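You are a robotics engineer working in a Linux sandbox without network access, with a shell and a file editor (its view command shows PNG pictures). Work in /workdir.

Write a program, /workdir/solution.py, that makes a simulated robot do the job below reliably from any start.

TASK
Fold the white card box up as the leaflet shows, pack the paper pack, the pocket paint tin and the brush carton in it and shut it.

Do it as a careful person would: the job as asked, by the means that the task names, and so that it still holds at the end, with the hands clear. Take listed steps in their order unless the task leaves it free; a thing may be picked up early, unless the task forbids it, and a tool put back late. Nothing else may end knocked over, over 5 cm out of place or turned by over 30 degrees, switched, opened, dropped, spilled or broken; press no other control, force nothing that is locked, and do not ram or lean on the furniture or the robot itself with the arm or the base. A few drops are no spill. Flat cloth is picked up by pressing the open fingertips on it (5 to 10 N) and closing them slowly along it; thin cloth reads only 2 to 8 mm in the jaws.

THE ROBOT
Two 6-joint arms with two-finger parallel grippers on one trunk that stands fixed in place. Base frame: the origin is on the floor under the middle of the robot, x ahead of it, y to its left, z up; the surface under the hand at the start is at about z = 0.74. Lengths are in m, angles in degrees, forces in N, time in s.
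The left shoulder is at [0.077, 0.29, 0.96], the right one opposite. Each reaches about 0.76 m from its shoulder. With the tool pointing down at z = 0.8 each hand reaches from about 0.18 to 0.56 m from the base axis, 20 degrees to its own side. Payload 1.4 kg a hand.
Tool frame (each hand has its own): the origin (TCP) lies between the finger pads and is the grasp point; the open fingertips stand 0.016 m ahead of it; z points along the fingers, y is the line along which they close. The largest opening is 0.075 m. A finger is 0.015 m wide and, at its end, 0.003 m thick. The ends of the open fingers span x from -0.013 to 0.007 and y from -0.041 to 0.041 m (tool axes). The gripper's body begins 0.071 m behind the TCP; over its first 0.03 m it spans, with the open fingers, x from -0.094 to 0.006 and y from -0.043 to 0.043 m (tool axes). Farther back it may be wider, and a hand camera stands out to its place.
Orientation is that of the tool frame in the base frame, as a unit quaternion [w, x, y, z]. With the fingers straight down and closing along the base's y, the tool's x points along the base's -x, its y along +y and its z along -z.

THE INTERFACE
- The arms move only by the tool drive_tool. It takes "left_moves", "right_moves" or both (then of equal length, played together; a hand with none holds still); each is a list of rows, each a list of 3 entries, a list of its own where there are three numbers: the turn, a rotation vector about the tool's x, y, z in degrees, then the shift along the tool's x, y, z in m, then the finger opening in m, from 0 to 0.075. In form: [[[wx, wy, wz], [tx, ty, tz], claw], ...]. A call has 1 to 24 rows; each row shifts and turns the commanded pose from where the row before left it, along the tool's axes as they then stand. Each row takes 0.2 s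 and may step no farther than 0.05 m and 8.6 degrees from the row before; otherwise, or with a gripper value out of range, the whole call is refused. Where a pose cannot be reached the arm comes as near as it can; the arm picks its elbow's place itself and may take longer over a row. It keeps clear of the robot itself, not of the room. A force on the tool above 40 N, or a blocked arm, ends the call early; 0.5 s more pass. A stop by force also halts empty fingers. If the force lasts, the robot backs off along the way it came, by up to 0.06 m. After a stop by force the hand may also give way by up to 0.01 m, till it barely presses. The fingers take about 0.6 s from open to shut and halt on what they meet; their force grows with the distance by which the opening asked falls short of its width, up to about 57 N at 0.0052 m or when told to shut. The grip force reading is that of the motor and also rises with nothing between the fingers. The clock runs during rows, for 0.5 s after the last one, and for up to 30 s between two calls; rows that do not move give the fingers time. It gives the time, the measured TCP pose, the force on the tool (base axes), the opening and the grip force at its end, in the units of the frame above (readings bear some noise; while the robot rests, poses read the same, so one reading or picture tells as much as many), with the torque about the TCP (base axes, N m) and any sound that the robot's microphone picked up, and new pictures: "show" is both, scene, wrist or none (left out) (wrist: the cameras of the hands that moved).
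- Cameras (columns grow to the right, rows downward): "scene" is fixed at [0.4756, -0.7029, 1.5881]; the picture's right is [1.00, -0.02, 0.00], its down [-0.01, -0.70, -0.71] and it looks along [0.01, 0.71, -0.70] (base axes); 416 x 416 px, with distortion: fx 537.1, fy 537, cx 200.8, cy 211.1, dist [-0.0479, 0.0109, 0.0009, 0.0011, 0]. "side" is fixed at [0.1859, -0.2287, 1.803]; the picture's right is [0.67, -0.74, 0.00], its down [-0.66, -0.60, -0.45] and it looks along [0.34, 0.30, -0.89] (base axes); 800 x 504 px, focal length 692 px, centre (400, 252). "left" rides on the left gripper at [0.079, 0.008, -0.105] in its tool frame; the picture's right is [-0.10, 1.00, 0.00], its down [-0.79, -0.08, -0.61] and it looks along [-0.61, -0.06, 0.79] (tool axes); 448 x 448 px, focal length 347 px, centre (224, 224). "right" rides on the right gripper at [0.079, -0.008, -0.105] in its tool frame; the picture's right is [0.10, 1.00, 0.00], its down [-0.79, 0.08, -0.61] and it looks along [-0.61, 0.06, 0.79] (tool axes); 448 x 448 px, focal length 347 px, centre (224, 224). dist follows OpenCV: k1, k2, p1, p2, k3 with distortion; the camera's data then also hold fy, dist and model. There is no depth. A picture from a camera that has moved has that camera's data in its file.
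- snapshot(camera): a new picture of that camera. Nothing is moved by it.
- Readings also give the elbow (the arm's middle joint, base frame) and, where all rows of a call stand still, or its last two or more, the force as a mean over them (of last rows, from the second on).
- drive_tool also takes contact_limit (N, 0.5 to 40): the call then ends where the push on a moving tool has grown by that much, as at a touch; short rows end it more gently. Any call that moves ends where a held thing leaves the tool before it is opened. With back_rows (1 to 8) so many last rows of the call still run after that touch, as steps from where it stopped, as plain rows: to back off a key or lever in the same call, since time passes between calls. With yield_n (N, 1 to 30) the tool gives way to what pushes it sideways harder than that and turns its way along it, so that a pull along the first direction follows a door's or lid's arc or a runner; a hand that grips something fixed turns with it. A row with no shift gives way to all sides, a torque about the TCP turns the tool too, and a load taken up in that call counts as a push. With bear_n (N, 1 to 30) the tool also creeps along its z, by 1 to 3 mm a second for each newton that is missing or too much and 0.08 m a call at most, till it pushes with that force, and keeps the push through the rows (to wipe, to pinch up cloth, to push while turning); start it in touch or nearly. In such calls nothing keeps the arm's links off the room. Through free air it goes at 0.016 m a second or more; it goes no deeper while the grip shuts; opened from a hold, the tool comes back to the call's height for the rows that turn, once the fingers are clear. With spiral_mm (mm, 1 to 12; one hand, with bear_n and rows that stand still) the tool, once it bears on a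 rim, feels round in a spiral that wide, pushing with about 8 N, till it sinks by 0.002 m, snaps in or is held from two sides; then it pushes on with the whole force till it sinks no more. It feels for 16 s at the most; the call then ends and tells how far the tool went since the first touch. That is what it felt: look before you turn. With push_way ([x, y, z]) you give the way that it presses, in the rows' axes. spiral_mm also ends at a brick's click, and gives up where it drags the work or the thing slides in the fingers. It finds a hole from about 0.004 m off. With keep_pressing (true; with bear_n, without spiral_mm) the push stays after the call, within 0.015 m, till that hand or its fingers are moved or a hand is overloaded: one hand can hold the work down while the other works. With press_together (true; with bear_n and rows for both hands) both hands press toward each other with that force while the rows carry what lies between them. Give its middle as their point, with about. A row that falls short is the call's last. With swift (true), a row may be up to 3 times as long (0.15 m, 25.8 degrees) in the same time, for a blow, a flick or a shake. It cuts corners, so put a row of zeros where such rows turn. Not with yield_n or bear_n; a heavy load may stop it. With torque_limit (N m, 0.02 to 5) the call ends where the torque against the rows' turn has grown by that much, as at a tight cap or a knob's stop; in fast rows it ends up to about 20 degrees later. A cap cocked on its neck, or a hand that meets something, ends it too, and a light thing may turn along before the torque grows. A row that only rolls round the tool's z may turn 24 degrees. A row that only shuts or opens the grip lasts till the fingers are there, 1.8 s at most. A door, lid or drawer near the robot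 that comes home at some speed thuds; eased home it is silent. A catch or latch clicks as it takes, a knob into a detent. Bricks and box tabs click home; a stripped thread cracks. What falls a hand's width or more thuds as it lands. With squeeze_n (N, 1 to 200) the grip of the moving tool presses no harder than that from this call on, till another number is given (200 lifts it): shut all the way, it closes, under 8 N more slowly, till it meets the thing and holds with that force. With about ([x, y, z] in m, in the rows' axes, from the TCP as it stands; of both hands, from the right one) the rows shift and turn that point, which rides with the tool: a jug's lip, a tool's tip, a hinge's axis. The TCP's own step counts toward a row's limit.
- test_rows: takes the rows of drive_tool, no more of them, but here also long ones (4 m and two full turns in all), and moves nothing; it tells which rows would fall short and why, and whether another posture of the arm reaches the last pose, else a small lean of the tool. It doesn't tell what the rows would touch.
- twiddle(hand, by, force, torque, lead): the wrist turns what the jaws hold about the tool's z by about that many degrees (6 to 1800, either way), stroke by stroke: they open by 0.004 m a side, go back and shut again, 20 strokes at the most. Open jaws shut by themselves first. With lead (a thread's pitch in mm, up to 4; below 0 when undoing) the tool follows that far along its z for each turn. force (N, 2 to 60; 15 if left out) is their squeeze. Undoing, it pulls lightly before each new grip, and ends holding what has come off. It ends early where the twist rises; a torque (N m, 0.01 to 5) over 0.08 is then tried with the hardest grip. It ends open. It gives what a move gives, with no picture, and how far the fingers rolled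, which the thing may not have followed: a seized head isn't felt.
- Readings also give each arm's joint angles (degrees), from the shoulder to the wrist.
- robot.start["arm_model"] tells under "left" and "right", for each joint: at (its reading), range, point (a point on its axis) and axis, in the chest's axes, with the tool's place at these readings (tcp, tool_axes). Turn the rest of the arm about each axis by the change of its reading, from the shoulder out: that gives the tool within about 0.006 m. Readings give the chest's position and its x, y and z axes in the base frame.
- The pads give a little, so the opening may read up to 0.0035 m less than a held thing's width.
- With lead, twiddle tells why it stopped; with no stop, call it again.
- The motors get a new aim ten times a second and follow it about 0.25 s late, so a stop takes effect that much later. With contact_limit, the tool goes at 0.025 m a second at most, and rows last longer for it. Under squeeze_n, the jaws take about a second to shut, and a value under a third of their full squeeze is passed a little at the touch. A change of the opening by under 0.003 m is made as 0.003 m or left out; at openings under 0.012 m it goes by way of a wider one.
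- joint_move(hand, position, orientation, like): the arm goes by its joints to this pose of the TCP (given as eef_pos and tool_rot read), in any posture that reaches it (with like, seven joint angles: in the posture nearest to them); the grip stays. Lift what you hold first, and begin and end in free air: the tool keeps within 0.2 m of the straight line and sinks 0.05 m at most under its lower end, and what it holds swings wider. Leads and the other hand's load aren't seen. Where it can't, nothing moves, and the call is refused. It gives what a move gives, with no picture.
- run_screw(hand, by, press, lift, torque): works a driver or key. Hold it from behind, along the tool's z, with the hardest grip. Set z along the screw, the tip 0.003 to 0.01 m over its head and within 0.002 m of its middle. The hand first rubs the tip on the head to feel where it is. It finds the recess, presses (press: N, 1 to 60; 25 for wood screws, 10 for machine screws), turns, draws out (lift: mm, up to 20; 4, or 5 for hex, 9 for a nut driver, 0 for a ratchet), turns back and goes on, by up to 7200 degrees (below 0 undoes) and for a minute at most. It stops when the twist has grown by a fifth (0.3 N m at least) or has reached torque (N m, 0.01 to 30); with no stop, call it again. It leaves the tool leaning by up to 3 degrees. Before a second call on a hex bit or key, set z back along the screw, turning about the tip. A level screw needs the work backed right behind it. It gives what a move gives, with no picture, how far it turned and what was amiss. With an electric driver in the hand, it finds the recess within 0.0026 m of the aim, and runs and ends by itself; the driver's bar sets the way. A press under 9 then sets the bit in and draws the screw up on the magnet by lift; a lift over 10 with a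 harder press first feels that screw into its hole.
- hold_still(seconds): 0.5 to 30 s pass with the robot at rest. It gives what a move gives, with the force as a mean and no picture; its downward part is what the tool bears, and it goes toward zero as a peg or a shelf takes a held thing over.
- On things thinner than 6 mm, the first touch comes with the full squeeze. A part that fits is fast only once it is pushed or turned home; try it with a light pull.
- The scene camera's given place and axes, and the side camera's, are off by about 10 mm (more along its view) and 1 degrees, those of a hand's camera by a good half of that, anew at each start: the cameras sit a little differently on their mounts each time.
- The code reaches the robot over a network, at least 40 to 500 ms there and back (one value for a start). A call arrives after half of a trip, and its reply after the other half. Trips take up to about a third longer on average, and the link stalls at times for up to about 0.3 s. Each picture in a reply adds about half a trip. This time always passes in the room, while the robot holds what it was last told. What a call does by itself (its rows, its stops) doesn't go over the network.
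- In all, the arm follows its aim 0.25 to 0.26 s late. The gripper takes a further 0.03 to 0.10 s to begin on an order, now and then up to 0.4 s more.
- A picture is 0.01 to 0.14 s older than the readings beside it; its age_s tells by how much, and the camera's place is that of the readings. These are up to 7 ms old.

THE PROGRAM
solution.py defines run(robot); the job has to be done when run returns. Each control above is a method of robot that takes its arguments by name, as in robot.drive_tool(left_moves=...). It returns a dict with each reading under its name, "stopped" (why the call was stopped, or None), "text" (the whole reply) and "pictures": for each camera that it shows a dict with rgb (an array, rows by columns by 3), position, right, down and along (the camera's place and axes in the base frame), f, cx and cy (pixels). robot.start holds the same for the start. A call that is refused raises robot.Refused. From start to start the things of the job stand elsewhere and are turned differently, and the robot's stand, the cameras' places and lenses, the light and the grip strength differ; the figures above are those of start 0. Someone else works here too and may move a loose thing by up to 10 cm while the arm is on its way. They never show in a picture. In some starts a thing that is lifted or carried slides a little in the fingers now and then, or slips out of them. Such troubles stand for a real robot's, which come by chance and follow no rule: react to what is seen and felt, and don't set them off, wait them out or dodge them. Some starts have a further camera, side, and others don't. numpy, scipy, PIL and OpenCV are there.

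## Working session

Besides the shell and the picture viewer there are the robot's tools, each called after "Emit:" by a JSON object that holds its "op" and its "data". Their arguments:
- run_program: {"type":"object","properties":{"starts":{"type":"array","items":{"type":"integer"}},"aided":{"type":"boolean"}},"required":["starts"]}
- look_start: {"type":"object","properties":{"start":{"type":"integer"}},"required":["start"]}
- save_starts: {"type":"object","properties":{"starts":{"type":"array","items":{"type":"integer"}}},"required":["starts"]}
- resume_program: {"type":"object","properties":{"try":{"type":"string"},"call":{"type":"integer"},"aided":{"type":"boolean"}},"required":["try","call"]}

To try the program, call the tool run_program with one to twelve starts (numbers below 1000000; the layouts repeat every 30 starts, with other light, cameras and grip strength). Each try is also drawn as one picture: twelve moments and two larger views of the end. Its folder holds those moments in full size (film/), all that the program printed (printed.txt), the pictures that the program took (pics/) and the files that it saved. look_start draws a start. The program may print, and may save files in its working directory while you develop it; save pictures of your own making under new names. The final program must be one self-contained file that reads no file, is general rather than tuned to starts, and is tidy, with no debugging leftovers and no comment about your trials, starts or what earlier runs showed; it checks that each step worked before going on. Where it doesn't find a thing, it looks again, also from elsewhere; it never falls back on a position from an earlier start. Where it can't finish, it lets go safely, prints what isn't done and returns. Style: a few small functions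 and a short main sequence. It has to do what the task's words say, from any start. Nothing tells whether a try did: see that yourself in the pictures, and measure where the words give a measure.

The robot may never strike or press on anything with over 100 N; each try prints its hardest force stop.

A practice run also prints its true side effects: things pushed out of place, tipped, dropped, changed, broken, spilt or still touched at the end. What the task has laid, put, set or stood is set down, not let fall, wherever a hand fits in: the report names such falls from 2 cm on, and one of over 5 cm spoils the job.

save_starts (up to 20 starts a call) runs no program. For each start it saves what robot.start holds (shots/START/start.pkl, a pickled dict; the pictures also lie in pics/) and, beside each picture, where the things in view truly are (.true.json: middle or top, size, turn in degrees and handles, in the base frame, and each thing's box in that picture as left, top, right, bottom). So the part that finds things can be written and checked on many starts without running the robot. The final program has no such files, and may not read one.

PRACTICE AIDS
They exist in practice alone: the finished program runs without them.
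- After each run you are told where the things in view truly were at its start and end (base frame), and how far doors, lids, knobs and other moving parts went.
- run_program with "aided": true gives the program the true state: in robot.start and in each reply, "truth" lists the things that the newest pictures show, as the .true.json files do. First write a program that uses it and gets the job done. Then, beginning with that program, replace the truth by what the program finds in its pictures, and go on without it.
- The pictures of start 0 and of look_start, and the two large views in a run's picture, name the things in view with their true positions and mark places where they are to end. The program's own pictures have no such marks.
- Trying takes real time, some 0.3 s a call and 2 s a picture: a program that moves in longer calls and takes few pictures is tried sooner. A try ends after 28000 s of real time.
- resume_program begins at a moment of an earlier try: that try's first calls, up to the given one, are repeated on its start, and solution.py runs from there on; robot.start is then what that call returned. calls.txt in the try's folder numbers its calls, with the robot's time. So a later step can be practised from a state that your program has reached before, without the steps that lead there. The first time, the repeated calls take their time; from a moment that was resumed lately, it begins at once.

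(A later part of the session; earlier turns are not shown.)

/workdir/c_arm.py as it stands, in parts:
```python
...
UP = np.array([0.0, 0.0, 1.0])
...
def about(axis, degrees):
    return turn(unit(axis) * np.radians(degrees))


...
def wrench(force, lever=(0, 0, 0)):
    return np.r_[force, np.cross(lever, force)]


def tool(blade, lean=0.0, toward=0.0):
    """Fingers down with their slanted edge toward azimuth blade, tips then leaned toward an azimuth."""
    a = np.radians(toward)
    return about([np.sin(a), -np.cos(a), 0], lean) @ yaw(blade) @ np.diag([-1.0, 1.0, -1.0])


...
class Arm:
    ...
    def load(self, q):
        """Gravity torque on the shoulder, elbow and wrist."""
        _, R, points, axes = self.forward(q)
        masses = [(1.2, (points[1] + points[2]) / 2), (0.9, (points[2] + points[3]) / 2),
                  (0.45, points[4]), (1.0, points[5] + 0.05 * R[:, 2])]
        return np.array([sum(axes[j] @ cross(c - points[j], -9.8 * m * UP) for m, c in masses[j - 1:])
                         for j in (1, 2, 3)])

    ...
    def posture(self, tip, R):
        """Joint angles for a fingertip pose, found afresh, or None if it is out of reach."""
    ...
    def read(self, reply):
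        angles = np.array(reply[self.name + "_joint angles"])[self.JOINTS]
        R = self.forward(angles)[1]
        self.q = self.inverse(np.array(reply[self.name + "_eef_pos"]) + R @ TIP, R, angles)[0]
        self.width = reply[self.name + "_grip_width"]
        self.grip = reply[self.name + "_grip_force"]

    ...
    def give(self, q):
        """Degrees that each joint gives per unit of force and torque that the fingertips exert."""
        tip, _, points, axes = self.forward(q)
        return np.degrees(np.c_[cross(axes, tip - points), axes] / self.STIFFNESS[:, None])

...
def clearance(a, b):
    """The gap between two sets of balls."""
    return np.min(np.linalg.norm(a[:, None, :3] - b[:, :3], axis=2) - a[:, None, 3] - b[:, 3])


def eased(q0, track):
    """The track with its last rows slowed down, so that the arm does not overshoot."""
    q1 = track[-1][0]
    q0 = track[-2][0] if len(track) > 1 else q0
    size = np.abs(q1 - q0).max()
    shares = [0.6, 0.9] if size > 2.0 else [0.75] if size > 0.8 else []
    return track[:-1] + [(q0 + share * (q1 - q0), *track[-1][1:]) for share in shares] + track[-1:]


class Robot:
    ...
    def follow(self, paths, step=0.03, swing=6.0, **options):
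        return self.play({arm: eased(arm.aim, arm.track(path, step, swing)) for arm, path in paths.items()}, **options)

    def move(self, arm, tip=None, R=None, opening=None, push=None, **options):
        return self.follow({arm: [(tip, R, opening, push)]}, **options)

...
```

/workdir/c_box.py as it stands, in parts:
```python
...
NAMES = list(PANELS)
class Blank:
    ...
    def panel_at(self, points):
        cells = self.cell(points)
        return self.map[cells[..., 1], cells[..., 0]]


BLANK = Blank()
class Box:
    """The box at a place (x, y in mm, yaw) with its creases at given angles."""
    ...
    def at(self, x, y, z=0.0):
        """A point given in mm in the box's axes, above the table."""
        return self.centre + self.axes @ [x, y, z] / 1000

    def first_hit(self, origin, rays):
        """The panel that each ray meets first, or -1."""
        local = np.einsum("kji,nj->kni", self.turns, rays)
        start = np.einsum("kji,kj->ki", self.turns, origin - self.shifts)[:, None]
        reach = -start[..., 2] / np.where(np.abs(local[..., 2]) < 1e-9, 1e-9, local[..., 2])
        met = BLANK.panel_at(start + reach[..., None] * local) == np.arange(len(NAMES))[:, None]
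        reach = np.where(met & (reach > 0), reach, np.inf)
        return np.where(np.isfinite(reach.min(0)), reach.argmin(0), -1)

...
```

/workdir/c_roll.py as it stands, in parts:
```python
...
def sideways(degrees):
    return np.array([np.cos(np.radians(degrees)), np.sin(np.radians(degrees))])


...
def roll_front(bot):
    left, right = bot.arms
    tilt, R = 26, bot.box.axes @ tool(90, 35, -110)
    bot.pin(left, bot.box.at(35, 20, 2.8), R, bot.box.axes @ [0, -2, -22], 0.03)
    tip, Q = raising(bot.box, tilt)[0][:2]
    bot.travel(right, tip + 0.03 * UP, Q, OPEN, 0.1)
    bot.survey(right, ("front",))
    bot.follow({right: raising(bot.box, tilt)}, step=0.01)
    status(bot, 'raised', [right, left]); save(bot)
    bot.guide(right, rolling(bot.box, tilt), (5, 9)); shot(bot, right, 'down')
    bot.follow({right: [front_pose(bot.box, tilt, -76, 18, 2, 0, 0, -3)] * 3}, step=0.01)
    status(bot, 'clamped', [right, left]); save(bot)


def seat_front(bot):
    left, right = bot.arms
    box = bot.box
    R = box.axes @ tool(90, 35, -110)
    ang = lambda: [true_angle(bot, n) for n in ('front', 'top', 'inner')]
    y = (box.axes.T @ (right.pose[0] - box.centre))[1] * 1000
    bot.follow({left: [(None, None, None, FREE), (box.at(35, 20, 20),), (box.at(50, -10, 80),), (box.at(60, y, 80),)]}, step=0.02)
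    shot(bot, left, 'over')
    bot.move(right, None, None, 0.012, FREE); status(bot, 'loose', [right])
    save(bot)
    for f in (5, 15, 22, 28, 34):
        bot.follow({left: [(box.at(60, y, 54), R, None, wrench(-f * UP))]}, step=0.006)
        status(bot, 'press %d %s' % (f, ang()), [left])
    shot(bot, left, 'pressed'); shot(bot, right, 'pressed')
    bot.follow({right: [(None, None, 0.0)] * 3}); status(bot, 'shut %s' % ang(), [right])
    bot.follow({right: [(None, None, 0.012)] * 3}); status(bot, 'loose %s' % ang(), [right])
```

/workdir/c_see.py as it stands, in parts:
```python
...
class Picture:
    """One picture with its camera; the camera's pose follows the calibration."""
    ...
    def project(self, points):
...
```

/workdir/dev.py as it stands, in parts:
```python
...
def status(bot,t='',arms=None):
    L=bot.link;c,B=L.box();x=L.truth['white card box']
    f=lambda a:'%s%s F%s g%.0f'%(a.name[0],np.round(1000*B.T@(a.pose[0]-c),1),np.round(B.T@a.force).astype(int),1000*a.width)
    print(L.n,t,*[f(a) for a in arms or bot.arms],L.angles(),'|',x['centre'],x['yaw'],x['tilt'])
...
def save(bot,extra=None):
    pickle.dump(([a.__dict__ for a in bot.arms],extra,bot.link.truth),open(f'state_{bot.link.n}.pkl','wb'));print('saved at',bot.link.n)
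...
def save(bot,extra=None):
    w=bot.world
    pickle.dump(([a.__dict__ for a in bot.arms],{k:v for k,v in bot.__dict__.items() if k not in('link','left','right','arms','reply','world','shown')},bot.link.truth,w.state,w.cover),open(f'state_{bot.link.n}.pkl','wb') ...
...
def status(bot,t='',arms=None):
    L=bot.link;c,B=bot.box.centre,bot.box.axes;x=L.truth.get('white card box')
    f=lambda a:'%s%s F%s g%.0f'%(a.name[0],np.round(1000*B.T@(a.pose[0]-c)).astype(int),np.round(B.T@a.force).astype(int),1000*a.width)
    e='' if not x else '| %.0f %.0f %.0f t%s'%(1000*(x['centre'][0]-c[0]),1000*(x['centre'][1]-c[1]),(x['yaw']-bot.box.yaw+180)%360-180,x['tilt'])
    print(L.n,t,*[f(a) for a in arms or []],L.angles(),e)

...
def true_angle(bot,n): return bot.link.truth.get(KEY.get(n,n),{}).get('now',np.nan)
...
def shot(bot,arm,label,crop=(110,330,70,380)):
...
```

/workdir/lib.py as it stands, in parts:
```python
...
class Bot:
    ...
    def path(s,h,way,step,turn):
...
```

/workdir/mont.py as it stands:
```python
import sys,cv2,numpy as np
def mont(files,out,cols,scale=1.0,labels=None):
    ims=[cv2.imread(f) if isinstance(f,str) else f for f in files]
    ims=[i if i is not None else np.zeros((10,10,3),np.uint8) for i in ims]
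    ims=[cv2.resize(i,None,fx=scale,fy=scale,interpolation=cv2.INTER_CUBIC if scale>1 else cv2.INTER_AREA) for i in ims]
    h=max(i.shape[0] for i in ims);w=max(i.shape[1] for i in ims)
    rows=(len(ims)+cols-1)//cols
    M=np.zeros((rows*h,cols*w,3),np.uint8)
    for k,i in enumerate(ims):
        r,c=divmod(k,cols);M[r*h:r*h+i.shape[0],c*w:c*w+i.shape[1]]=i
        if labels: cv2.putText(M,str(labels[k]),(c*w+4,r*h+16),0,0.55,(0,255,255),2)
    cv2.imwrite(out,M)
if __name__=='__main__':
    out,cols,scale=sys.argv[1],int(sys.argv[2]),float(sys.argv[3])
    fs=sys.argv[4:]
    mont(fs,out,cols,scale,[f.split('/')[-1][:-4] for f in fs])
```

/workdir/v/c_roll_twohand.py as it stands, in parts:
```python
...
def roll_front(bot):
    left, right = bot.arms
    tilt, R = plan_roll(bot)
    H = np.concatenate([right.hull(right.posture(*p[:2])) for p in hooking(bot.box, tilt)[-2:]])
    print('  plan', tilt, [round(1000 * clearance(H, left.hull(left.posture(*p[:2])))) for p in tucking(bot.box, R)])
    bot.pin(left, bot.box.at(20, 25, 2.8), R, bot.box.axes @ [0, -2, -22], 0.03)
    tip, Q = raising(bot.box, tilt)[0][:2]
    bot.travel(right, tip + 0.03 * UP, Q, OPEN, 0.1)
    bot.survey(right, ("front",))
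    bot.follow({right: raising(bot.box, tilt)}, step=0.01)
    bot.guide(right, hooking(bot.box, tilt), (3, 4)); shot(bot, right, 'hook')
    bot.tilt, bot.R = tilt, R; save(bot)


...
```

Emit:
{"op": "resume_program", "data": {"try": "043_start18", "call": 349, "aided": true}}

```text
start 18: the program ran to its end; ended at 786 s after 34 calls; force stops 1, the hardest at 51 N; side effects: kit box right back ear is still touched; kit box left front ear is still touched; picture: runs/056_start18/film.png
truly, at the start (base frame, m): white card box middle [0.425, 0.082, 0.741], turned 0.0 degrees; paper pack middle [0.293, -0.107, 0.748], turned 147.0 degrees; white card box inside top [0.425, 0.083, 0.743], turned 0.0 degrees; pocket paint tin middle [0.311, -0.221, 0.749], turned -162.0 degrees; brush carton middle [0.585, -0.137, 0.748], turned -134.0 degrees; white card box left side middle [0.313, 0.081, 0.741], turned to 0.0 degrees (shut 90.0, open 0.0); white card box left back ear middle [0.313, 0.182, 0.741], turned to 0.0 degrees (shut 90.0, open 0.0); white card box left front ear middle [0.313, -0.021, 0.741], turned to -0.0 degrees (shut 90.0, open 0.0); white card box back wall middle [0.424, 0.183, 0.741], turned to -0.0 degrees (shut 90.0, open 0.0); white card box front wall middle [0.425, -0.02, 0.741], turned to -0.0 degrees (shut 90.0, open 0.0); white card box wall top middle [0.425, -0.049, 0.741], turned to -0.0 degrees (shut 90.0, open 0.0); white card box left lid wing middle [0.323, 0.283, 0.741], turned to 0.0 degrees (shut 90.0, open 0.0); white card box inner wall middle [0.425, -0.077, 0.741], turned to -0.0 degrees (shut 90.0, open 0.0); white card box lid middle [0.424, 0.28, 0.741], turned to 0.0 degrees (shut 90.0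, open 0.0); white card box right side middle [0.536, 0.082, 0.741], turned to 0.0 degrees (shut 90.0, open 0.0); white card box right back ear middle [0.536, 0.183, 0.741], turned to 0.0 degrees (shut 90.0, open 0.0)
truly, at the end (base frame, m): white card box middle [0.405, 0.186, 0.741], turned -7.0 degrees; paper pack middle [0.293, -0.107, 0.748], turned 147.0 degrees; white card box inside top [0.405, 0.188, 0.743], turned -7.0 degrees; pocket paint tin middle [0.311, -0.221, 0.749], turned -162.0 degrees; brush carton middle [0.585, -0.137, 0.748], turned -134.0 degrees; white card box left front ear middle [0.324, 0.106, 0.772], turned to 54.9 degrees (shut 90.0, open 0.0); white card box front wall middle [0.392, 0.085, 0.744], turned to 5.0 degrees (shut 90.0, open 0.0); white card box wall top middle [0.389, 0.057, 0.746], turned to 2.8 degrees (shut 90.0, open 0.0); white card box right side middle [0.494, 0.175, 0.766], turned to 83.1 degrees (shut 90.0, open 0.0); white card box right front ear middle [0.456, 0.097, 0.77], turned to 71.4 degrees (shut 90.0, open 0.0); white card box inner wall middle [0.387, 0.041, 0.768], turned to 49.4 degrees (shut 90.0, open 0.0); white card box left side middle [0.312, 0.198, 0.766], turned to 73.9 degrees (shut 90.0, open 0.0); white card box right back ear middle [0.478, 0.261, 0.769], turned to 68.4 degrees (shut 90.0, open 0.0); white card box back wall middle [0.417, 0.287, 0.741], turned to -0.0 degrees (shut 90.0, open 0.0); white card box left back ear middle [0.348, 0.273, 0.773], turned to 77.1 degrees (shut 90.0, open 0.0); white card box lid middle [0.429, 0.383, 0.746], turned to 3.8 degrees (shut 90.0, open 0.0)
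truly, parts that move: white card box left side turns from 90 (shut) to 0 (open) degrees: 0 at the start, 0 to 92.1 on the way, 73.9 at the end; white card box left back ear turns from 90 (shut) to 0 (open) degrees: 0 at the start, 0 to 77.1 on the way, 77.1 at the end; white card box left front ear turns from 90 (shut) to 0 (open) degrees: -0 at the start, -0 to 76.9 on the way, 54.9 at the end; white card box back wall turns from 90 (shut) to 0 (open) degrees: -0 at the start, -0.8 to -0 on the way, -0 at the end; white card box front wall turns from 90 (shut) to 0 (open) degrees: -0 at the start, -0 to 12.7 on the way, 5 at the end; white card box wall top turns from 90 (shut) to 0 (open) degrees: -0 at the start, -0 to 4.6 on the way, 2.8 at the end; white card box left lid wing turns from 90 (shut) to 0 (open) degrees: 0 at the start, 0 to 0 on the way, 0 at the end; white card box inner wall turns from 90 (shut) to 0 (open) degrees: -0 at the start, -0 to 62.6 on the way, 49.4 at the end
358 see front 1/0 at 394 190 -1 [0.6 0.6 0.6 0.6]
359 raised r(-37,-45,96)F(-1,-3,4)g75 l(24,15,33)F(3,-5,-27)g0 front=-0 top=2 inner=49 R=92 RB=88 | 17 -6 -1 t0
saved at 359
362 miss -6 -12 r(-34,-61,78)F(-0,-1,-0)g60 L=81 LF=69 | 17 -6 -1 t0
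365 miss 2 -1 r(-31,-73,62)F(-0,2,-2)g46 L=92 LF=54 | 18 -6 -1 t0
368 miss -1 -3 r(-31,-72,55)F(0,2,-8)g46  | 18 -6 -1 t0
  STOP 369 stopped in row 7 (right hand): the force on the tool passed its limit at 51 N (the readings are from after the stop); the commanded pose is now the measured one
371 clamped r(-39,-75,10)F(-1,-2,2)g0 l(26,14,41)F(4,-5,-28)g0 L=74 front=3 | 12 1 -6 t0
saved at 371
374 loose r(-39,-77,13)F(-0,-1,2)g12 R=82 RB=72 | 11 -4 -6 t0
saved at 374
375 press 5 [5.0, 2.8, 49.4] l(72,-72,147)F(10,-19,-31)g0  | 11 -4 -6 t0
376 press 15 [5.0, 2.8, 49.4] l(58,-62,112)F(7,-16,-34)g0  | 11 -4 -6 t0
377 press 22 [5.0, 2.8, 49.4] l(44,-54,83)F(4,-13,-35)g0  | 11 -4 -6 t0
378 press 28 [5.0, 2.8, 49.4] l(34,-46,61)F(2,-10,-36)g0  | 11 -4 -6 t0
379 press 34 [5.0, 2.8, 49.4] l(21,-36,38)F(-0,-7,-36)g0  | 11 -4 -6 t0
382 shut [5.0, 2.8, 49.4] r(-39,-77,13)F(-0,-1,2)g0 RB=68 | 11 -4 -6 t0
383 loose [5.0, 2.8, 49.4] r(-39,-77,13)F(-0,-1,2)g12  | 11 -4 -6 t0
```

```bash
cd /workdir; ls runs/056_start18/film; python3 -c "
from PIL import Image
im=Image.open('runs/056_start18/film.png');print(im.size)
import glob
for f in sorted(glob.glob('runs/056_start18/film/*'))[:2]: print(Image.open(f).size)
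"
```

```text
00_736s.png
01_736s.png
02_736s.png
03_775s.png
04_775s.png
05_775s.png
06_775s.png
07_775s.png
08_775s.png
09_786s.png
10_786s.png
11_786s.png
(1280, 1000)
(640, 400)
(640, 400)
```

View /workdir/runs/056_start18/film.png

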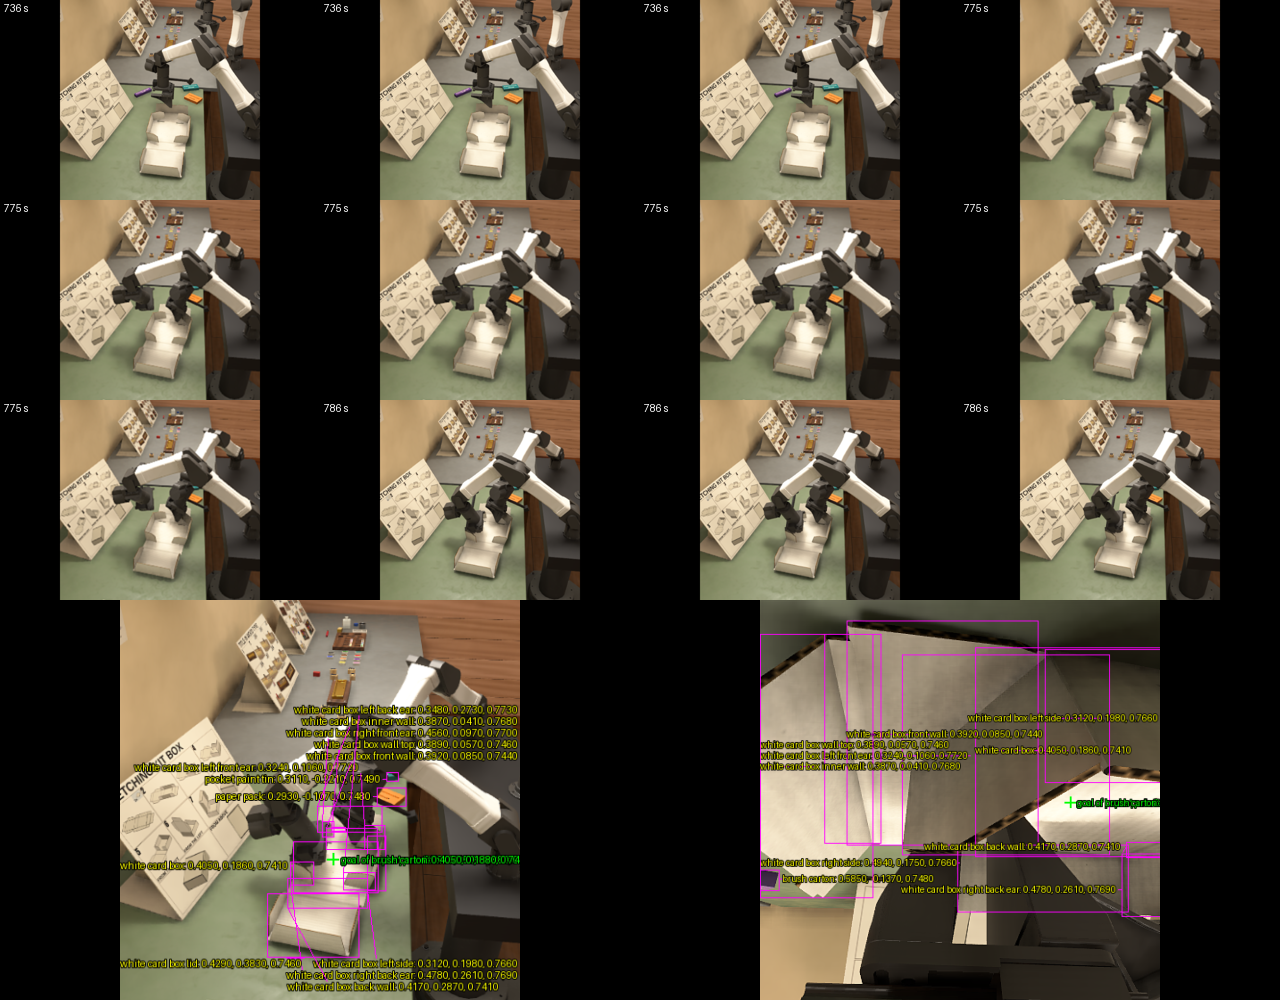

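```bash
cd /workdir; cat > t_hand.py <<'EOF'
import pickle,sys
from c_roll import *
from mont import mont
ims=[]
for s in (0,3,18):
    start=pickle.load(open(f'shots/{s}/start.pkl','rb'))
    class Lk: pass
    l=Lk();l.start=start
    bot=Job(l)
    p=Picture('scene',start['pictures']['scene'],bot)
    for a in (bot.right,bot.left):
        tip,R=a.pose
        xs,zs=np.meshgrid(np.arange(0.13,-0.15,-0.001),np.arange(-0.24,0.03,0.001))
        G=tip+np.stack([xs,0*xs,zs],-1)@R.T
        px=p.project(G).astype(np.float32)
        im=cv2.remap(p.rgb[...,::-1].copy(),px,None,cv2.INTER_CUBIC)
        im=np.clip(255*(im/255.)**0.55,0,255).astype(np.uint8)
        for z in (0,-0.087):
            cv2.line(im,(0,int((z+0.24)*1000)),(20,int((z+0.24)*1000)),(0,0,255))
        cv2.line(im,(130,250),(130,270),(0,0,255));cv2.line(im,(226,250),(226,270),(0,0,255))
        ims.append(im)
mont(ims,'v/a.png',3,1.3)
EOF
python3 t_hand.py
```

```text
(no output)
```

View /workdir/v/a.png

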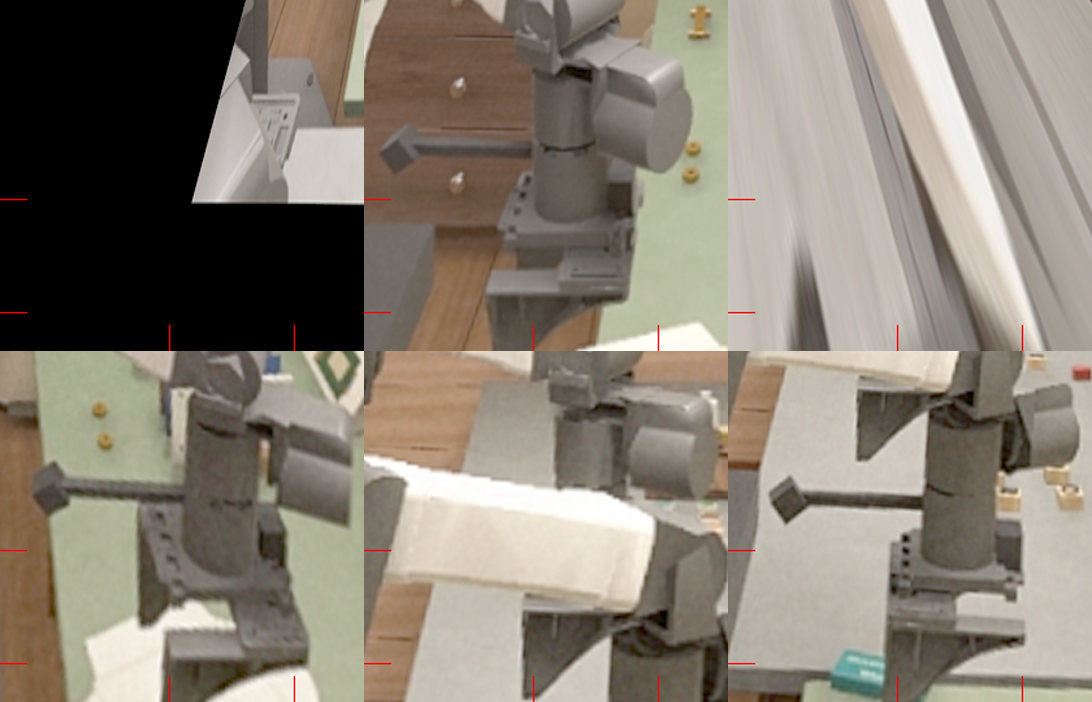

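```bash
cd /workdir; cut -c1-170 runs/051_start18/printed.txt; cut -c1-170 runs/045_start18/printed.txt
```

```text
  plan 0 [27, 27, 27, 27, 27, 28, 28, 28]
358 see front 13/13 at 388 189 -1 [0.5 0.7 0.7 0.7]
362 miss 5 6 r(-26,-66,66)F(1,5,3)g75 L=74 LF=82 front=69 R=73 RF=82 | 17 -3 -1 t0
363 miss 1 3 r(-26,-65,66)F(1,5,3)g66 LF=86 front=78 RF=86 | 17 -3 -1 t0
366 miss -4 -5 r(-24,-63,69)F(0,1,2)g56 LF=91 front=87 RF=90 | 16 -3 -1 t0
369 miss -2 -4 r(-24,-68,65)F(0,1,1)g46 inner=59 | 16 -3 -1 t0
370 miss -1 -2 r(-25,-71,59)F(0,1,1)g37 LF=88 front=84 RF=88 | 16 -3 -1 t0
371 miss 0 -3 r(-26,-75,51)F(0,2,-9)g34 front=81 inner=74 RB=67 | 16 -3 -1 t0
374 miss -1 -3 r(-27,-74,46)F(1,3,-18)g35 inner=77 RB=64 | 16 -3 -1 t0
saved at 375
380 miss 3 2 l(29,-50,75)F(0,-1,-1)g0 L=77 LF=91 inner=85 R=77 RF=91 | 16 -3 -1 t0
381 miss -0 -1 l(29,-42,62)F(1,1,-5)g0  | 16 -3 -1 t0
384 miss 1 -5 l(28,-43,55)F(2,-4,-12)g0 L=80 LF=94 front=85 inner=93 R=80 RF=94 | 16 -3 -1 t0
387 miss 3 23 l(31,-47,17)F(-0,1,1)g0 L=86 LF=90 front=89 top=13 inner=123 R=86 RF=90 | 15 -11 0 t0
390 miss 3 12 l(29,-50,19)F(-1,-0,4)g0  | 15 -11 0 t1
391 right r(-24,-79,25)F(-0,-1,-12)g34  | 15 -11 0 t1
392 right r(-27,-76,27)F(-0,4,-14)g31  | 15 -11 0 t2
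395 miss 1 5 l(29,-54,18)F(-0,-5,-1)g0 inner=126 | 16 -12 0 t1
396 miss -1 -1 l(29,-59,19)F(-0,-7,-2)g0  | 18 -15 -2 t1
  STOP 397 stopped in row 2 (right hand): the held thing left the tool; the commanded pose is now the measured one
saved at 399
  STOP 400 stopped in row 1 (right hand): the held thing left the tool; the commanded pose is now the measured one
400 press [90.4, 26.9, 127.7] r(-27,-84,15)F(-0,7,-18)g29 l(33,-93,40)F(1,-3,-3)g0 back=-3 top=27 | 21 -25 -6 t15
401 press [90.3, 28.7, 127.3] r(-32,-87,7)F(-1,3,-20)g29 l(33,-93,40)F(1,-3,-3)g0  | 21 -25 -6 t16
402 press [90.3, 29.1, 127.1] r(-33,-88,5)F(-1,2,-26)g29 l(33,-94,41)F(1,-3,-3)g0  | 20 -25 -6 t16
saved at 403
  plan 30 10 [-0.   -0.42 -0.91] [ 0.    0.91 -0.42]
358 see front 16/13 at 387 188 -0 [0.7 0.8 0.5 0.8]
359 up r(-1,-64,70)F(0,3,4)g75 l(-6,35,2)F(-0,-3,-25)g0 L=74 LF=84 front=75 R=75 RF=85 | 17 -2 -1 t0
saved at 360
361 roll r(-1,-64,69)F(1,2,3)g56 LF=89 front=86 RF=88 | 17 -2 -1 t0
363 roll r(1,-66,65)F(0,3,-1)g33 LF=94 front=90 inner=60 RF=93 | 17 -2 -1 t0
365 roll r(0,-68,55)F(1,3,-15)g33 inner=72 | 17 -2 -1 t0
367 roll r(0,-65,52)F(1,4,-18)g30 L=77 LF=99 inner=79 R=77 RF=96 | 17 -2 -1 t0
369 roll r(1,-65,54)F(2,5,-19)g24 inner=88 | 17 -2 -1 t0
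371 roll r(2,-65,54)F(2,6,-22)g21 L=80 top=1 inner=96 | 17 -2 -1 t0
373 roll r(3,-66,55)F(3,6,-16)g16 LF=96 inner=102 R=81 RF=94 | 17 -2 -1 t0
saved at 374
```

View /workdir/runs/051_start18/shots.png

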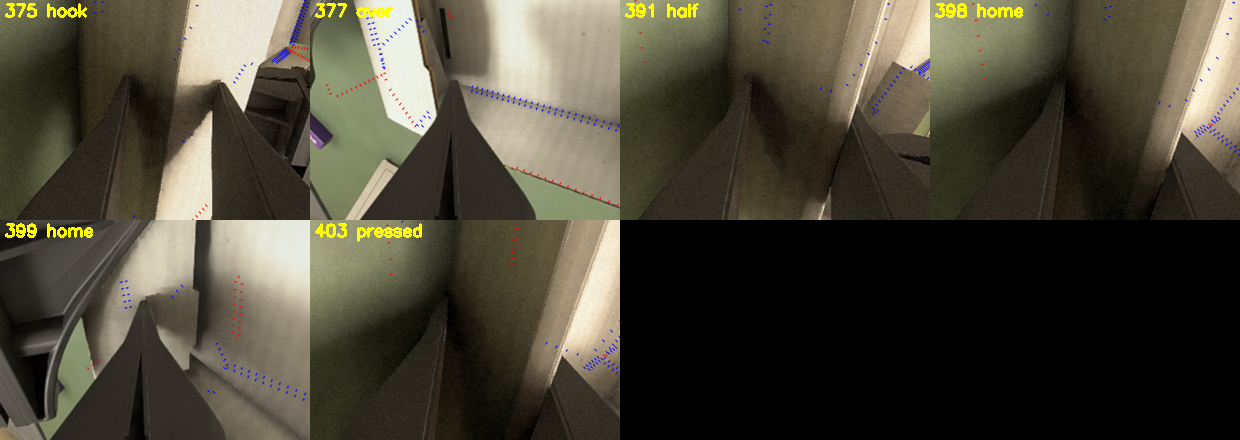

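```bash
cd /workdir; python3 - <<'EOF'
import re
s=open('c_arm.py').read()
s=s.replace('''def eased(q0, track):''','''def hand_points(tip, R, opening):
    """Points on the outside of a hand, leaving out the last 15 mm of its fingers."""
    points = []
    for depth in (15, 22, 29, 36, 43, 50, 55, 59, 75, 90, 120):
        blade = np.interp(depth, [0, 28, 50, 55, 59], [10, 30, 52, 66, 98])
        half = 500 * opening + 3 + 0.2 * depth if depth < 80 else 45
        points += [(-b, y, -depth) for b in np.linspace(-7, blade, 2 + int(blade / 9)) for y in (-half, half)]
    points += [(x, y, z) for x in (40, 65, 95) for y in (-18, 18) for z in (-105, -135)]
    return tip + np.array(points) @ R.T / 1000


def eased(q0, track):''')
open('c_arm.py','w').write(s)
s=open('c_box.py').read()
s=s.replace('''    def first_hit(self''','''    def surface(self):
        """Points all over the panels."""
        grid = np.stack(np.meshgrid(np.arange(-0.135, 0.14, 0.006), np.arange(-0.183, 0.315, 0.006), [0.0]), axis=-1)
        points = np.r_[grid[BLANK.panel_at(grid) >= 0], BLANK.points]
        owners = np.r_[BLANK.panel_at(points[:-len(BLANK.points)]), BLANK.owners]
        return np.einsum("nij,nj->ni", self.turns[owners], points) + self.shifts[owners]

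    def first_hit(self''')
open('c_box.py','w').write(s)
EOF
cat > t_plan4.py <<'EOF'
import pickle,sys
from c_roll import *
from dev import *
from scipy.spatial import cKDTree
start=pickle.load(open('shots/18/start.pkl','rb'))
class Lk: pass
l=Lk();l.start=start;l.truth={};l.seen={}
bot=Job(l);L,R=bot.arms
def hull(a,p,Q,f=(0,0,0)):
    q=a.posture(p,Q)
    if q is None: return None
    return np.r_[a.hull(q),a.hull(q+a.give(q)@wrench(f))]
def pose(box,x,tilt,y,z,lean,op,fy,fz):
    Q=about(box.axes[:,0],lean)@box.axes@tool(0,tilt,0)
    return box.at(x,*([y,z]+op/2*sideways(lean))),Q,box.axes@[0,fy,fz]
keys=[[-145,1,42,75,0,0],[-83,42,55,45,3,0],[-94,27,12,36,-1,-20],[-80,15,4,10,0,0]]
def ang(**k):
    a={n:0 for n in NAMES}
    for n in NAMES:
        if 'side' in n: a[n]=k.get('side',78)
        if 'ear' in n: a[n]=k.get('ear',78)
        if 'wing' in n or n=='flap': a[n]=90
    a.update({n:v for n,v in k.items() if n in a});return [a[n] for n in NAMES]
for place in ((385,190,0),(420,190,0)):
  box=Box(place,ang(front=88,top=20,inner=90));T=cKDTree(box.surface());b2=Box(place,ang(side=88,front=90,top=58,inner=122));T2=cKDTree(b2.surface())
  for xr,tilt in ((-35,26),):
    H=[hull(R,*pose(box,xr,tilt,*k)) for k in keys]
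    best=[];b=[]
    for blade,lean,toward in itertools.product((90,60,30,0,-45,-90),(5,15,25,35,45),(-50,-70,-90,-110,-130,-160)):
        Q=box.axes@tool(blade,lean,toward)
        for x,y in itertools.product((0,25,50),(15,30)):
            r=T.query(hand_points(box.at(x,y,3),Q,0))[0].min()
            if r<0.009: continue
            pin=hull(L,box.at(x,y,3),Q,-25*UP)
            if pin is not None: best.append((round(1000*min(clearance(pin,h) for h in H)),round(1000*r),x,y,blade,lean,toward))
        hov=hull(L,box.at(62,-72,80),Q);pr=hull(L,box.at(62,-72,55),Q,-32*UP)
        r=T2.query(hand_points(box.at(62,-70,54),Q,0))[0].min()
        if hov is not None and pr is not None and r>0.008: b.append((round(1000*min(clearance(hov,H[-1]),clearance(pr,H[-1]))),round(1000*r),blade,lean,toward))
    print(place,xr,tilt,'pin',sorted(best)[::-1][:14]);print('press',sorted(b)[::-1][:16])
EOF
python3 t_plan4.py
```

```text
(385, 190, 0) -35 26 pin [(78, 11, 25, 30, 0, 25, -70), (71, 12, 0, 30, 0, 25, -70), (71, 10, 0, 30, 30, 35, -50), (71, 9, 0, 30, 0, 35, -50), (70, 12, 25, 30, -45, 25, -110), (69, 9, 25, 15, 0, 35, -70), (69, 9, 25, 15, -45, 35, -90), (67, 10, 25, 30, -90, 35, -90), (66, 12, 25, 30, -45, 25, -90), (66, 12, 25, 15, 0, 25, -70), (66, 11, 50, 30, 0, 25, -50), (65, 9, 25, 15, -90, 35, -110), (65, 9, 0, 30, -90, 35, -110), (63, 12, 0, 30, -45, 25, -110)]
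press [(47, 12, 90, 25, -130), (45, 14, 90, 25, -110), (42, 15, -45, 45, -90), (42, 11, -45, 45, -110), (40, 12, -90, 45, -110), (39, 11, 60, 25, -130), (36, 13, 90, 15, -130), (34, 12, -45, 35, -110), (33, 14, 90, 15, -110), (30, 15, -45, 35, -90), (29, 13, -90, 35, -110), (29, 12, 90, 15, -160), (26, 13, 60, 15, -130), (25, 12, 60, 15, -160), (24, 12, -90, 45, -90), (23, 13, 60, 5, -160)]
(420, 190, 0) -35 26 pin [(77, 11, 25, 30, 0, 25, -70), (71, 12, 0, 30, 0, 25, -70), (71, 10, 0, 30, 30, 35, -50), (71, 9, 0, 30, 0, 35, -50), (69, 9, 25, 15, 0, 35, -70), (69, 9, 25, 15, -45, 35, -90), (66, 10, 25, 30, -90, 35, -90), (65, 9, 0, 30, -90, 35, -110), (64, 12, 25, 15, 0, 25, -70), (64, 11, 50, 30, 0, 25, -50), (62, 11, 25, 30, 0, 25, -50), (61, 12, 25, 30, -45, 25, -90), (61, 12, 25, 30, -45, 25, -110), (61, 9, 50, 15, -45, 35, -70)]
press [(40, 14, 90, 25, -110), (34, 15, -45, 45, -90), (33, 12, 90, 25, -130), (25, 12, -90, 45, -110), (24, 11, 60, 25, -130), (23, 14, 90, 15, -110), (23, 11, -45, 45, -110), (22, 13, 90, 15, -130), (20, 12, -90, 45, -90), (20, 11, 0, 45, -90), (19, 15, -45, 35, -90), (19, 13, 60, 15, -130), (14, 8, 60, 35, -110), (13, 13, 0, 45, -70), (13, 12, -45, 45, -70), (11, 12, 90, 15, -160)]
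```

```bash
cd /workdir; python3 - <<'EOF'
s=open('c_roll.py').read()
s=s.replace("tilt, R = 26, bot.box.axes @ tool(90, 35, -110)","tilt, R = 26, bot.box.axes @ tool(0, 25, -70)").replace("bot.box.at(35, 20, 2.8)","bot.box.at(20, 25, 2.8)")
i=s.index('def seat_front')
s=s[:i]+'''def seat_front(bot):
    left, right = bot.arms
    box = bot.box
    R = box.axes @ tool(90, 23, -120)
    ang = lambda: [true_angle(bot, n) for n in ('front', 'top', 'inner')]
    y = (box.axes.T @ (right.pose[0] - box.centre))[1] * 1000
    bot.follow({left: [(None, None, None, FREE), (box.at(20, 25, 20),), (box.at(35, 35, 95),), (box.at(50, 20, 95), R), (box.at(60, y, 80),)]}, step=0.02)
    shot(bot, left, 'over')
    bot.move(right, None, None, 0.012, FREE); status(bot, 'loose', [right])
    save(bot)
    for dy in (16, 12, 8, 4, 0, -4):
        bot.follow({left: [(box.at(60, y + dy, 70), R, None, FREE)]}, step=0.01)
        bot.follow({left: [(box.at(60, y + dy, 52), R, None, wrench(-4 * UP))]}, step=0.006)
        status(bot, 'touch %d %s' % (dy, ang()), [left]); shot(bot, left, str(dy))
        bot.follow({left: [(box.at(60, y + dy, 70), R, None, FREE)]}, step=0.01)
'''
open('c_roll.py','w').write(s)
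EOF
```

```text
(no output)
```

Emit:
{"op": "resume_program", "data": {"try": "043_start18", "call": 349, "aided": true}}

```text
start 18: the program ran to its end; ended at 794 s after 44 calls; force stops 1, the hardest at 40 N; side effects: kit box roll is still touched; kit box inner is still touched; kit box left front ear is still touched; picture: runs/057_start18/film.png
truly, at the start (base frame, m): white card box middle [0.425, 0.082, 0.741], turned 0.0 degrees; paper pack middle [0.293, -0.107, 0.748], turned 147.0 degrees; white card box inside top [0.425, 0.083, 0.743], turned 0.0 degrees; pocket paint tin middle [0.311, -0.221, 0.749], turned -162.0 degrees; brush carton middle [0.585, -0.137, 0.748], turned -134.0 degrees; white card box left side middle [0.313, 0.081, 0.741], turned to 0.0 degrees (shut 90.0, open 0.0); white card box left back ear middle [0.313, 0.182, 0.741], turned to 0.0 degrees (shut 90.0, open 0.0); white card box left front ear middle [0.313, -0.021, 0.741], turned to -0.0 degrees (shut 90.0, open 0.0); white card box back wall middle [0.424, 0.183, 0.741], turned to -0.0 degrees (shut 90.0, open 0.0); white card box front wall middle [0.425, -0.02, 0.741], turned to -0.0 degrees (shut 90.0, open 0.0); white card box wall top middle [0.425, -0.049, 0.741], turned to -0.0 degrees (shut 90.0, open 0.0); white card box left lid wing middle [0.323, 0.283, 0.741], turned to 0.0 degrees (shut 90.0, open 0.0); white card box inner wall middle [0.425, -0.077, 0.741], turned to -0.0 degrees (shut 90.0, open 0.0); white card box lid middle [0.424, 0.28, 0.741], turned to 0.0 degrees (shut 90.0, open 0.0); white card box right side middle [0.536, 0.082, 0.741], turned to 0.0 degrees (shut 90.0, open 0.0); white card box right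 back ear middle [0.536, 0.183, 0.741], turned to 0.0 degrees (shut 90.0, open 0.0)
truly, at the end (base frame, m): white card box middle [0.403, 0.206, 0.742], turned 0.0 degrees; paper pack middle [0.293, -0.107, 0.748], turned 147.0 degrees; white card box inside top [0.403, 0.207, 0.744], turned 0.0 degrees; pocket paint tin middle [0.311, -0.221, 0.749], turned -162.0 degrees; brush carton middle [0.585, -0.137, 0.748], turned -134.0 degrees; white card box left front ear middle [0.335, 0.128, 0.776], turned to 83.3 degrees (shut 90.0, open 0.0); white card box wall top middle [0.404, 0.115, 0.793], turned to 2.1 degrees (shut 90.0, open 0.0); white card box front wall middle [0.404, 0.123, 0.766], turned to 75.6 degrees (shut 90.0, open 0.0); white card box inner wall middle [0.404, 0.113, 0.821], turned to 8.6 degrees (shut 90.0, open 0.0); white card box left side middle [0.307, 0.205, 0.766], turned to 67.9 degrees (shut 90.0, open 0.0); white card box right front ear middle [0.469, 0.13, 0.774], turned to 84.6 degrees (shut 90.0, open 0.0); white card box right side middle [0.497, 0.206, 0.767], turned to 73.4 degrees (shut 90.0, open 0.0); white card box left back ear middle [0.332, 0.284, 0.776], turned to 76.9 degrees (shut 90.0, open 0.0); white card box back wall middle [0.402, 0.307, 0.742], turned to -2.2 degrees (shut 90.0, open 0.0); white card box right back ear middle [0.471, 0.289, 0.775], turned to 70.3 degrees (shut 90.0, open 0.0); leaflet middle [0.755, 0.184, 0.873], turned -103.0 degrees
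truly, parts that move: white card box left side turns from 90 (shut) to 0 (open) degrees: 0 at the start, 0 to 79.4 on the way, 67.9 at the end; white card box left back ear turns from 90 (shut) to 0 (open) degrees: 0 at the start, 0 to 77.1 on the way, 76.9 at the end; white card box left front ear turns from 90 (shut) to 0 (open) degrees: -0 at the start, -0 to 94.2 on the way, 83.3 at the end; white card box back wall turns from 90 (shut) to 0 (open) degrees: -0 at the start, -2.2 to 1 on the way, -2.2 at the end; white card box front wall turns from 90 (shut) to 0 (open) degrees: -0 at the start, -0 to 90.1 on the way, 75.6 at the end; white card box wall top turns from 90 (shut) to 0 (open) degrees: -0 at the start, -1.2 to 4.6 on the way, 2.1 at the end; white card box left lid wing turns from 90 (shut) to 0 (open) degrees: 0 at the start, 0 to 0 on the way, 0 at the end; white card box inner wall turns from 90 (shut) to 0 (open) degrees: -0 at the start, -0 to 62.8 on the way, 8.6 at the end
358 see front 13/13 at 382 187 -1 [0.6 0.7 0.6 0.7]
  STOP 359 stopped in row 9 (right hand): the force on the tool passed its limit at 40 N (the readings are from after the stop); the commanded pose is now the measured one
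359 raised r(-33,-104,33)F(2,15,0)g75 l(22,25,5)F(0,-3,-25)g0 L=79 LF=94 | 22 -1 0 t0
saved at 359
362 miss 14 18 r(-45,-81,48)F(4,12,-5)g60 L=75 LF=77 front=36 | 20 2 -2 t0
  STOP 363 stopped in row 2 (right hand): the held thing left the tool; the commanded pose is now the measured one
365 clamped r(-34,-70,42)F(2,2,-10)g5 l(22,27,9)F(1,-4,-28)g0 L=69 LF=90 front=90 top=-1 inner=5 R=73 RF=90 | 21 7 0 t2
saved at 365
369 loose r(-33,-69,38)F(2,1,-7)g13 LF=84 front=76 top=3 inner=9 RF=85 | 21 18 1 t2
saved at 369
371 touch 16 [75.9, 2.4, 9.0] l(94,-52,104)F(2,-8,-22)g0  | 21 18 1 t2
375 touch 12 [75.7, 2.2, 8.9] l(92,-60,105)F(1,-10,-22)g0  | 21 18 1 t1
379 touch 8 [75.6, 2.1, 8.7] l(94,-63,107)F(2,-10,-23)g0  | 21 18 1 t1
383 touch 4 [75.6, 2.1, 8.6] l(94,-67,107)F(2,-10,-23)g0  | 21 19 1 t1
387 touch 0 [75.6, 2.1, 8.6] l(91,-70,106)F(2,-11,-23)g0  | 21 19 1 t1
391 touch -4 [75.6, 2.1, 8.6] l(94,-74,108)F(2,-11,-23)g0  | 21 19 1 t1
```

```bash
cd /workdir; cat > solution.py <<'EOF'
import sys; sys.path.insert(0,'/workdir')
from c_roll import *
from dev import *
def run(robot):
    print(robot.start['text'][:900]);print([k for k in robot.start])
    r=robot.hold_still(seconds=1);print(r['left_ft_force'],r['right_ft_force'],r['left_eef_pos'])
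    r=robot.drive_tool(left_moves=[[[0,0,0],[0,0,0],0]]*3);print(r['left_ft_force'],r['right_ft_force'],r['left_eef_pos'])
EOF
```

```text
(no output)
```

Emit:
{"op": "resume_program", "data": {"try": "057_start18", "call": 359}}

```text
start 18: the program ran to its end; ended at 756 s after 2 calls; force stops 1, the hardest at 40 N; side effects: kit box is still touched; kit box left front ear is still touched; picture: runs/058_start18/film.png
truly, at the start (base frame, m): white card box middle [0.425, 0.082, 0.741], turned 0.0 degrees; paper pack middle [0.293, -0.107, 0.748], turned 147.0 degrees; white card box inside top [0.425, 0.083, 0.743], turned 0.0 degrees; pocket paint tin middle [0.311, -0.221, 0.749], turned -162.0 degrees; brush carton middle [0.585, -0.137, 0.748], turned -134.0 degrees; white card box left side middle [0.313, 0.081, 0.741], turned to 0.0 degrees (shut 90.0, open 0.0); white card box left back ear middle [0.313, 0.182, 0.741], turned to 0.0 degrees (shut 90.0, open 0.0); white card box left front ear middle [0.313, -0.021, 0.741], turned to -0.0 degrees (shut 90.0, open 0.0); white card box back wall middle [0.424, 0.183, 0.741], turned to -0.0 degrees (shut 90.0, open 0.0); white card box front wall middle [0.425, -0.02, 0.741], turned to -0.0 degrees (shut 90.0, open 0.0); white card box wall top middle [0.425, -0.049, 0.741], turned to -0.0 degrees (shut 90.0, open 0.0); white card box left lid wing middle [0.323, 0.283, 0.741], turned to 0.0 degrees (shut 90.0, open 0.0); white card box inner wall middle [0.425, -0.077, 0.741], turned to -0.0 degrees (shut 90.0, open 0.0); white card box lid middle [0.424, 0.28, 0.741], turned to 0.0 degrees (shut 90.0, open 0.0); white card box right side middle [0.536, 0.082, 0.741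], turned to 0.0 degrees (shut 90.0, open 0.0); white card box right back ear middle [0.536, 0.183, 0.741], turned to 0.0 degrees (shut 90.0, open 0.0)
truly, at the end (base frame, m): white card box middle [0.404, 0.186, 0.741], turned -1.0 degrees; paper pack middle [0.293, -0.107, 0.748], turned 147.0 degrees; white card box inside top [0.404, 0.187, 0.743], turned -1.0 degrees; pocket paint tin middle [0.311, -0.221, 0.749], turned -162.0 degrees; brush carton middle [0.585, -0.137, 0.748], turned -134.0 degrees; white card box left front ear middle [0.34, 0.116, 0.772], turned to 94.0 degrees (shut 90.0, open 0.0); white card box inner wall middle [0.401, 0.049, 0.779], turned to 62.6 degrees (shut 90.0, open 0.0); white card box wall top middle [0.401, 0.057, 0.754], turned to 4.6 degrees (shut 90.0, open 0.0); white card box front wall middle [0.402, 0.084, 0.747], turned to 12.7 degrees (shut 90.0, open 0.0); white card box right back ear middle [0.47, 0.267, 0.77], turned to 70.5 degrees (shut 90.0, open 0.0); white card box back wall middle [0.407, 0.287, 0.741], turned to -0.0 degrees (shut 90.0, open 0.0); white card box right side middle [0.494, 0.183, 0.766], turned to 81.8 degrees (shut 90.0, open 0.0); white card box left back ear middle [0.342, 0.267, 0.771], turned to 77.1 degrees (shut 90.0, open 0.0); white card box right front ear middle [0.465, 0.102, 0.77], turned to 72.2 degrees (shut 90.0, open 0.0); white card box left side middle [0.313, 0.188, 0.766], turned to 79.2 degrees (shut 90.0, open 0.0); white card box lid middle [0.409, 0.384, 0.746], turned to 4.0 degrees (shut 90.0, open 0.0)
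truly, parts that move: white card box left side turns from 90 (shut) to 0 (open) degrees: 0 at the start, 0 to 79.4 on the way, 79.2 at the end; white card box left back ear turns from 90 (shut) to 0 (open) degrees: 0 at the start, 0 to 77.1 on the way, 77.1 at the end; white card box left front ear turns from 90 (shut) to 0 (open) degrees: -0 at the start, -0 to 94.2 on the way, 94 at the end; white card box back wall turns from 90 (shut) to 0 (open) degrees: -0 at the start, -0.8 to -0 on the way, -0 at the end; white card box front wall turns from 90 (shut) to 0 (open) degrees: -0 at the start, -0 to 12.7 on the way, 12.7 at the end; white card box wall top turns from 90 (shut) to 0 (open) degrees: -0 at the start, -0 to 4.6 on the way, 4.6 at the end; white card box left lid wing turns from 90 (shut) to 0 (open) degrees: 0 at the start, 0 to 0 on the way, 0 at the end; white card box inner wall turns from 90 (shut) to 0 (open) degrees: -0 at the start, -0 to 62.6 on the way, 62.6 at the end
time: 753.4
left_eef_pos: [0.4234, 0.2169, 0.7579]
left_tool_rot: [0.093, 0.02, 0.976, -0.195]
left_ft_force: [0.0, 1.6, 5.9]
left_wrist_torque: [-0.02, 0.02, -0.04]
left_grip_width: 0.0
left_grip_force: 42.5
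left_joint angles: [2.9, 38.3, 0.0, 110.2, 19.4, 68.0, 2.9]
left_elbow: [0.2429, 0.2911, 1.167]
right_eef_pos: [0.3537, 0.0788, 0.7869]
right_tool_rot: [0.215, 0.086, 0.905, 0.357]
right_ft_force: [1.9, 2.1, 1.1]
right_wrist_torque: [-0.05, 0.0, -0.05]
right_grip_width: 0.0749
right_grip_force: 0.1
right_joint angles: [45.6, 36.8, 0.0, 124.6, -30.4, 84.1, 59.2]
right_elbow: [0.185, -0.1729, 1.171]
right joints allow a turn about the tool's z of: [50.0, -180.0]
chest position: [-0.0001, 0.0, 0.9601]
chest axes: [[1.0, 0.0001, 0.0001], [-0.0001, 1.0, 0.0], [-0.0001, 0.0, 1.0]]
stops so far: 1, the hardest at 40 N
stopped in row 9 (right hand): the force on the tool passed its limit at
['stopped', 'text', 'time', 'left_eef_pos', 'left_tool_rot', 'left_ft_force', 'left_wrist_torque', 'left_grip_width', 'left_grip_force', 'left_joint angles', 'left_elbow', 'right_eef_pos', 'right_tool_rot', 'right_ft_force', 'right_wrist_torque', 'right_grip_width', 'right_grip_force', 'right_joint angles', 'right_elbow', "right joints allow a turn about the tool's z of", 'chest position', 'chest axes', 'stops so far', 'stopped in row 9 (right hand)', 'pictures', 'arm_model']
[-0.3, 1.1, 5.2] [0.9, 2.7, -0.7] [0.4234, 0.2166, 0.7584]
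[0.2, 1.1, 5.6] [1.9, 2.6, -0.3] [0.4234, 0.2166, 0.7584]
```

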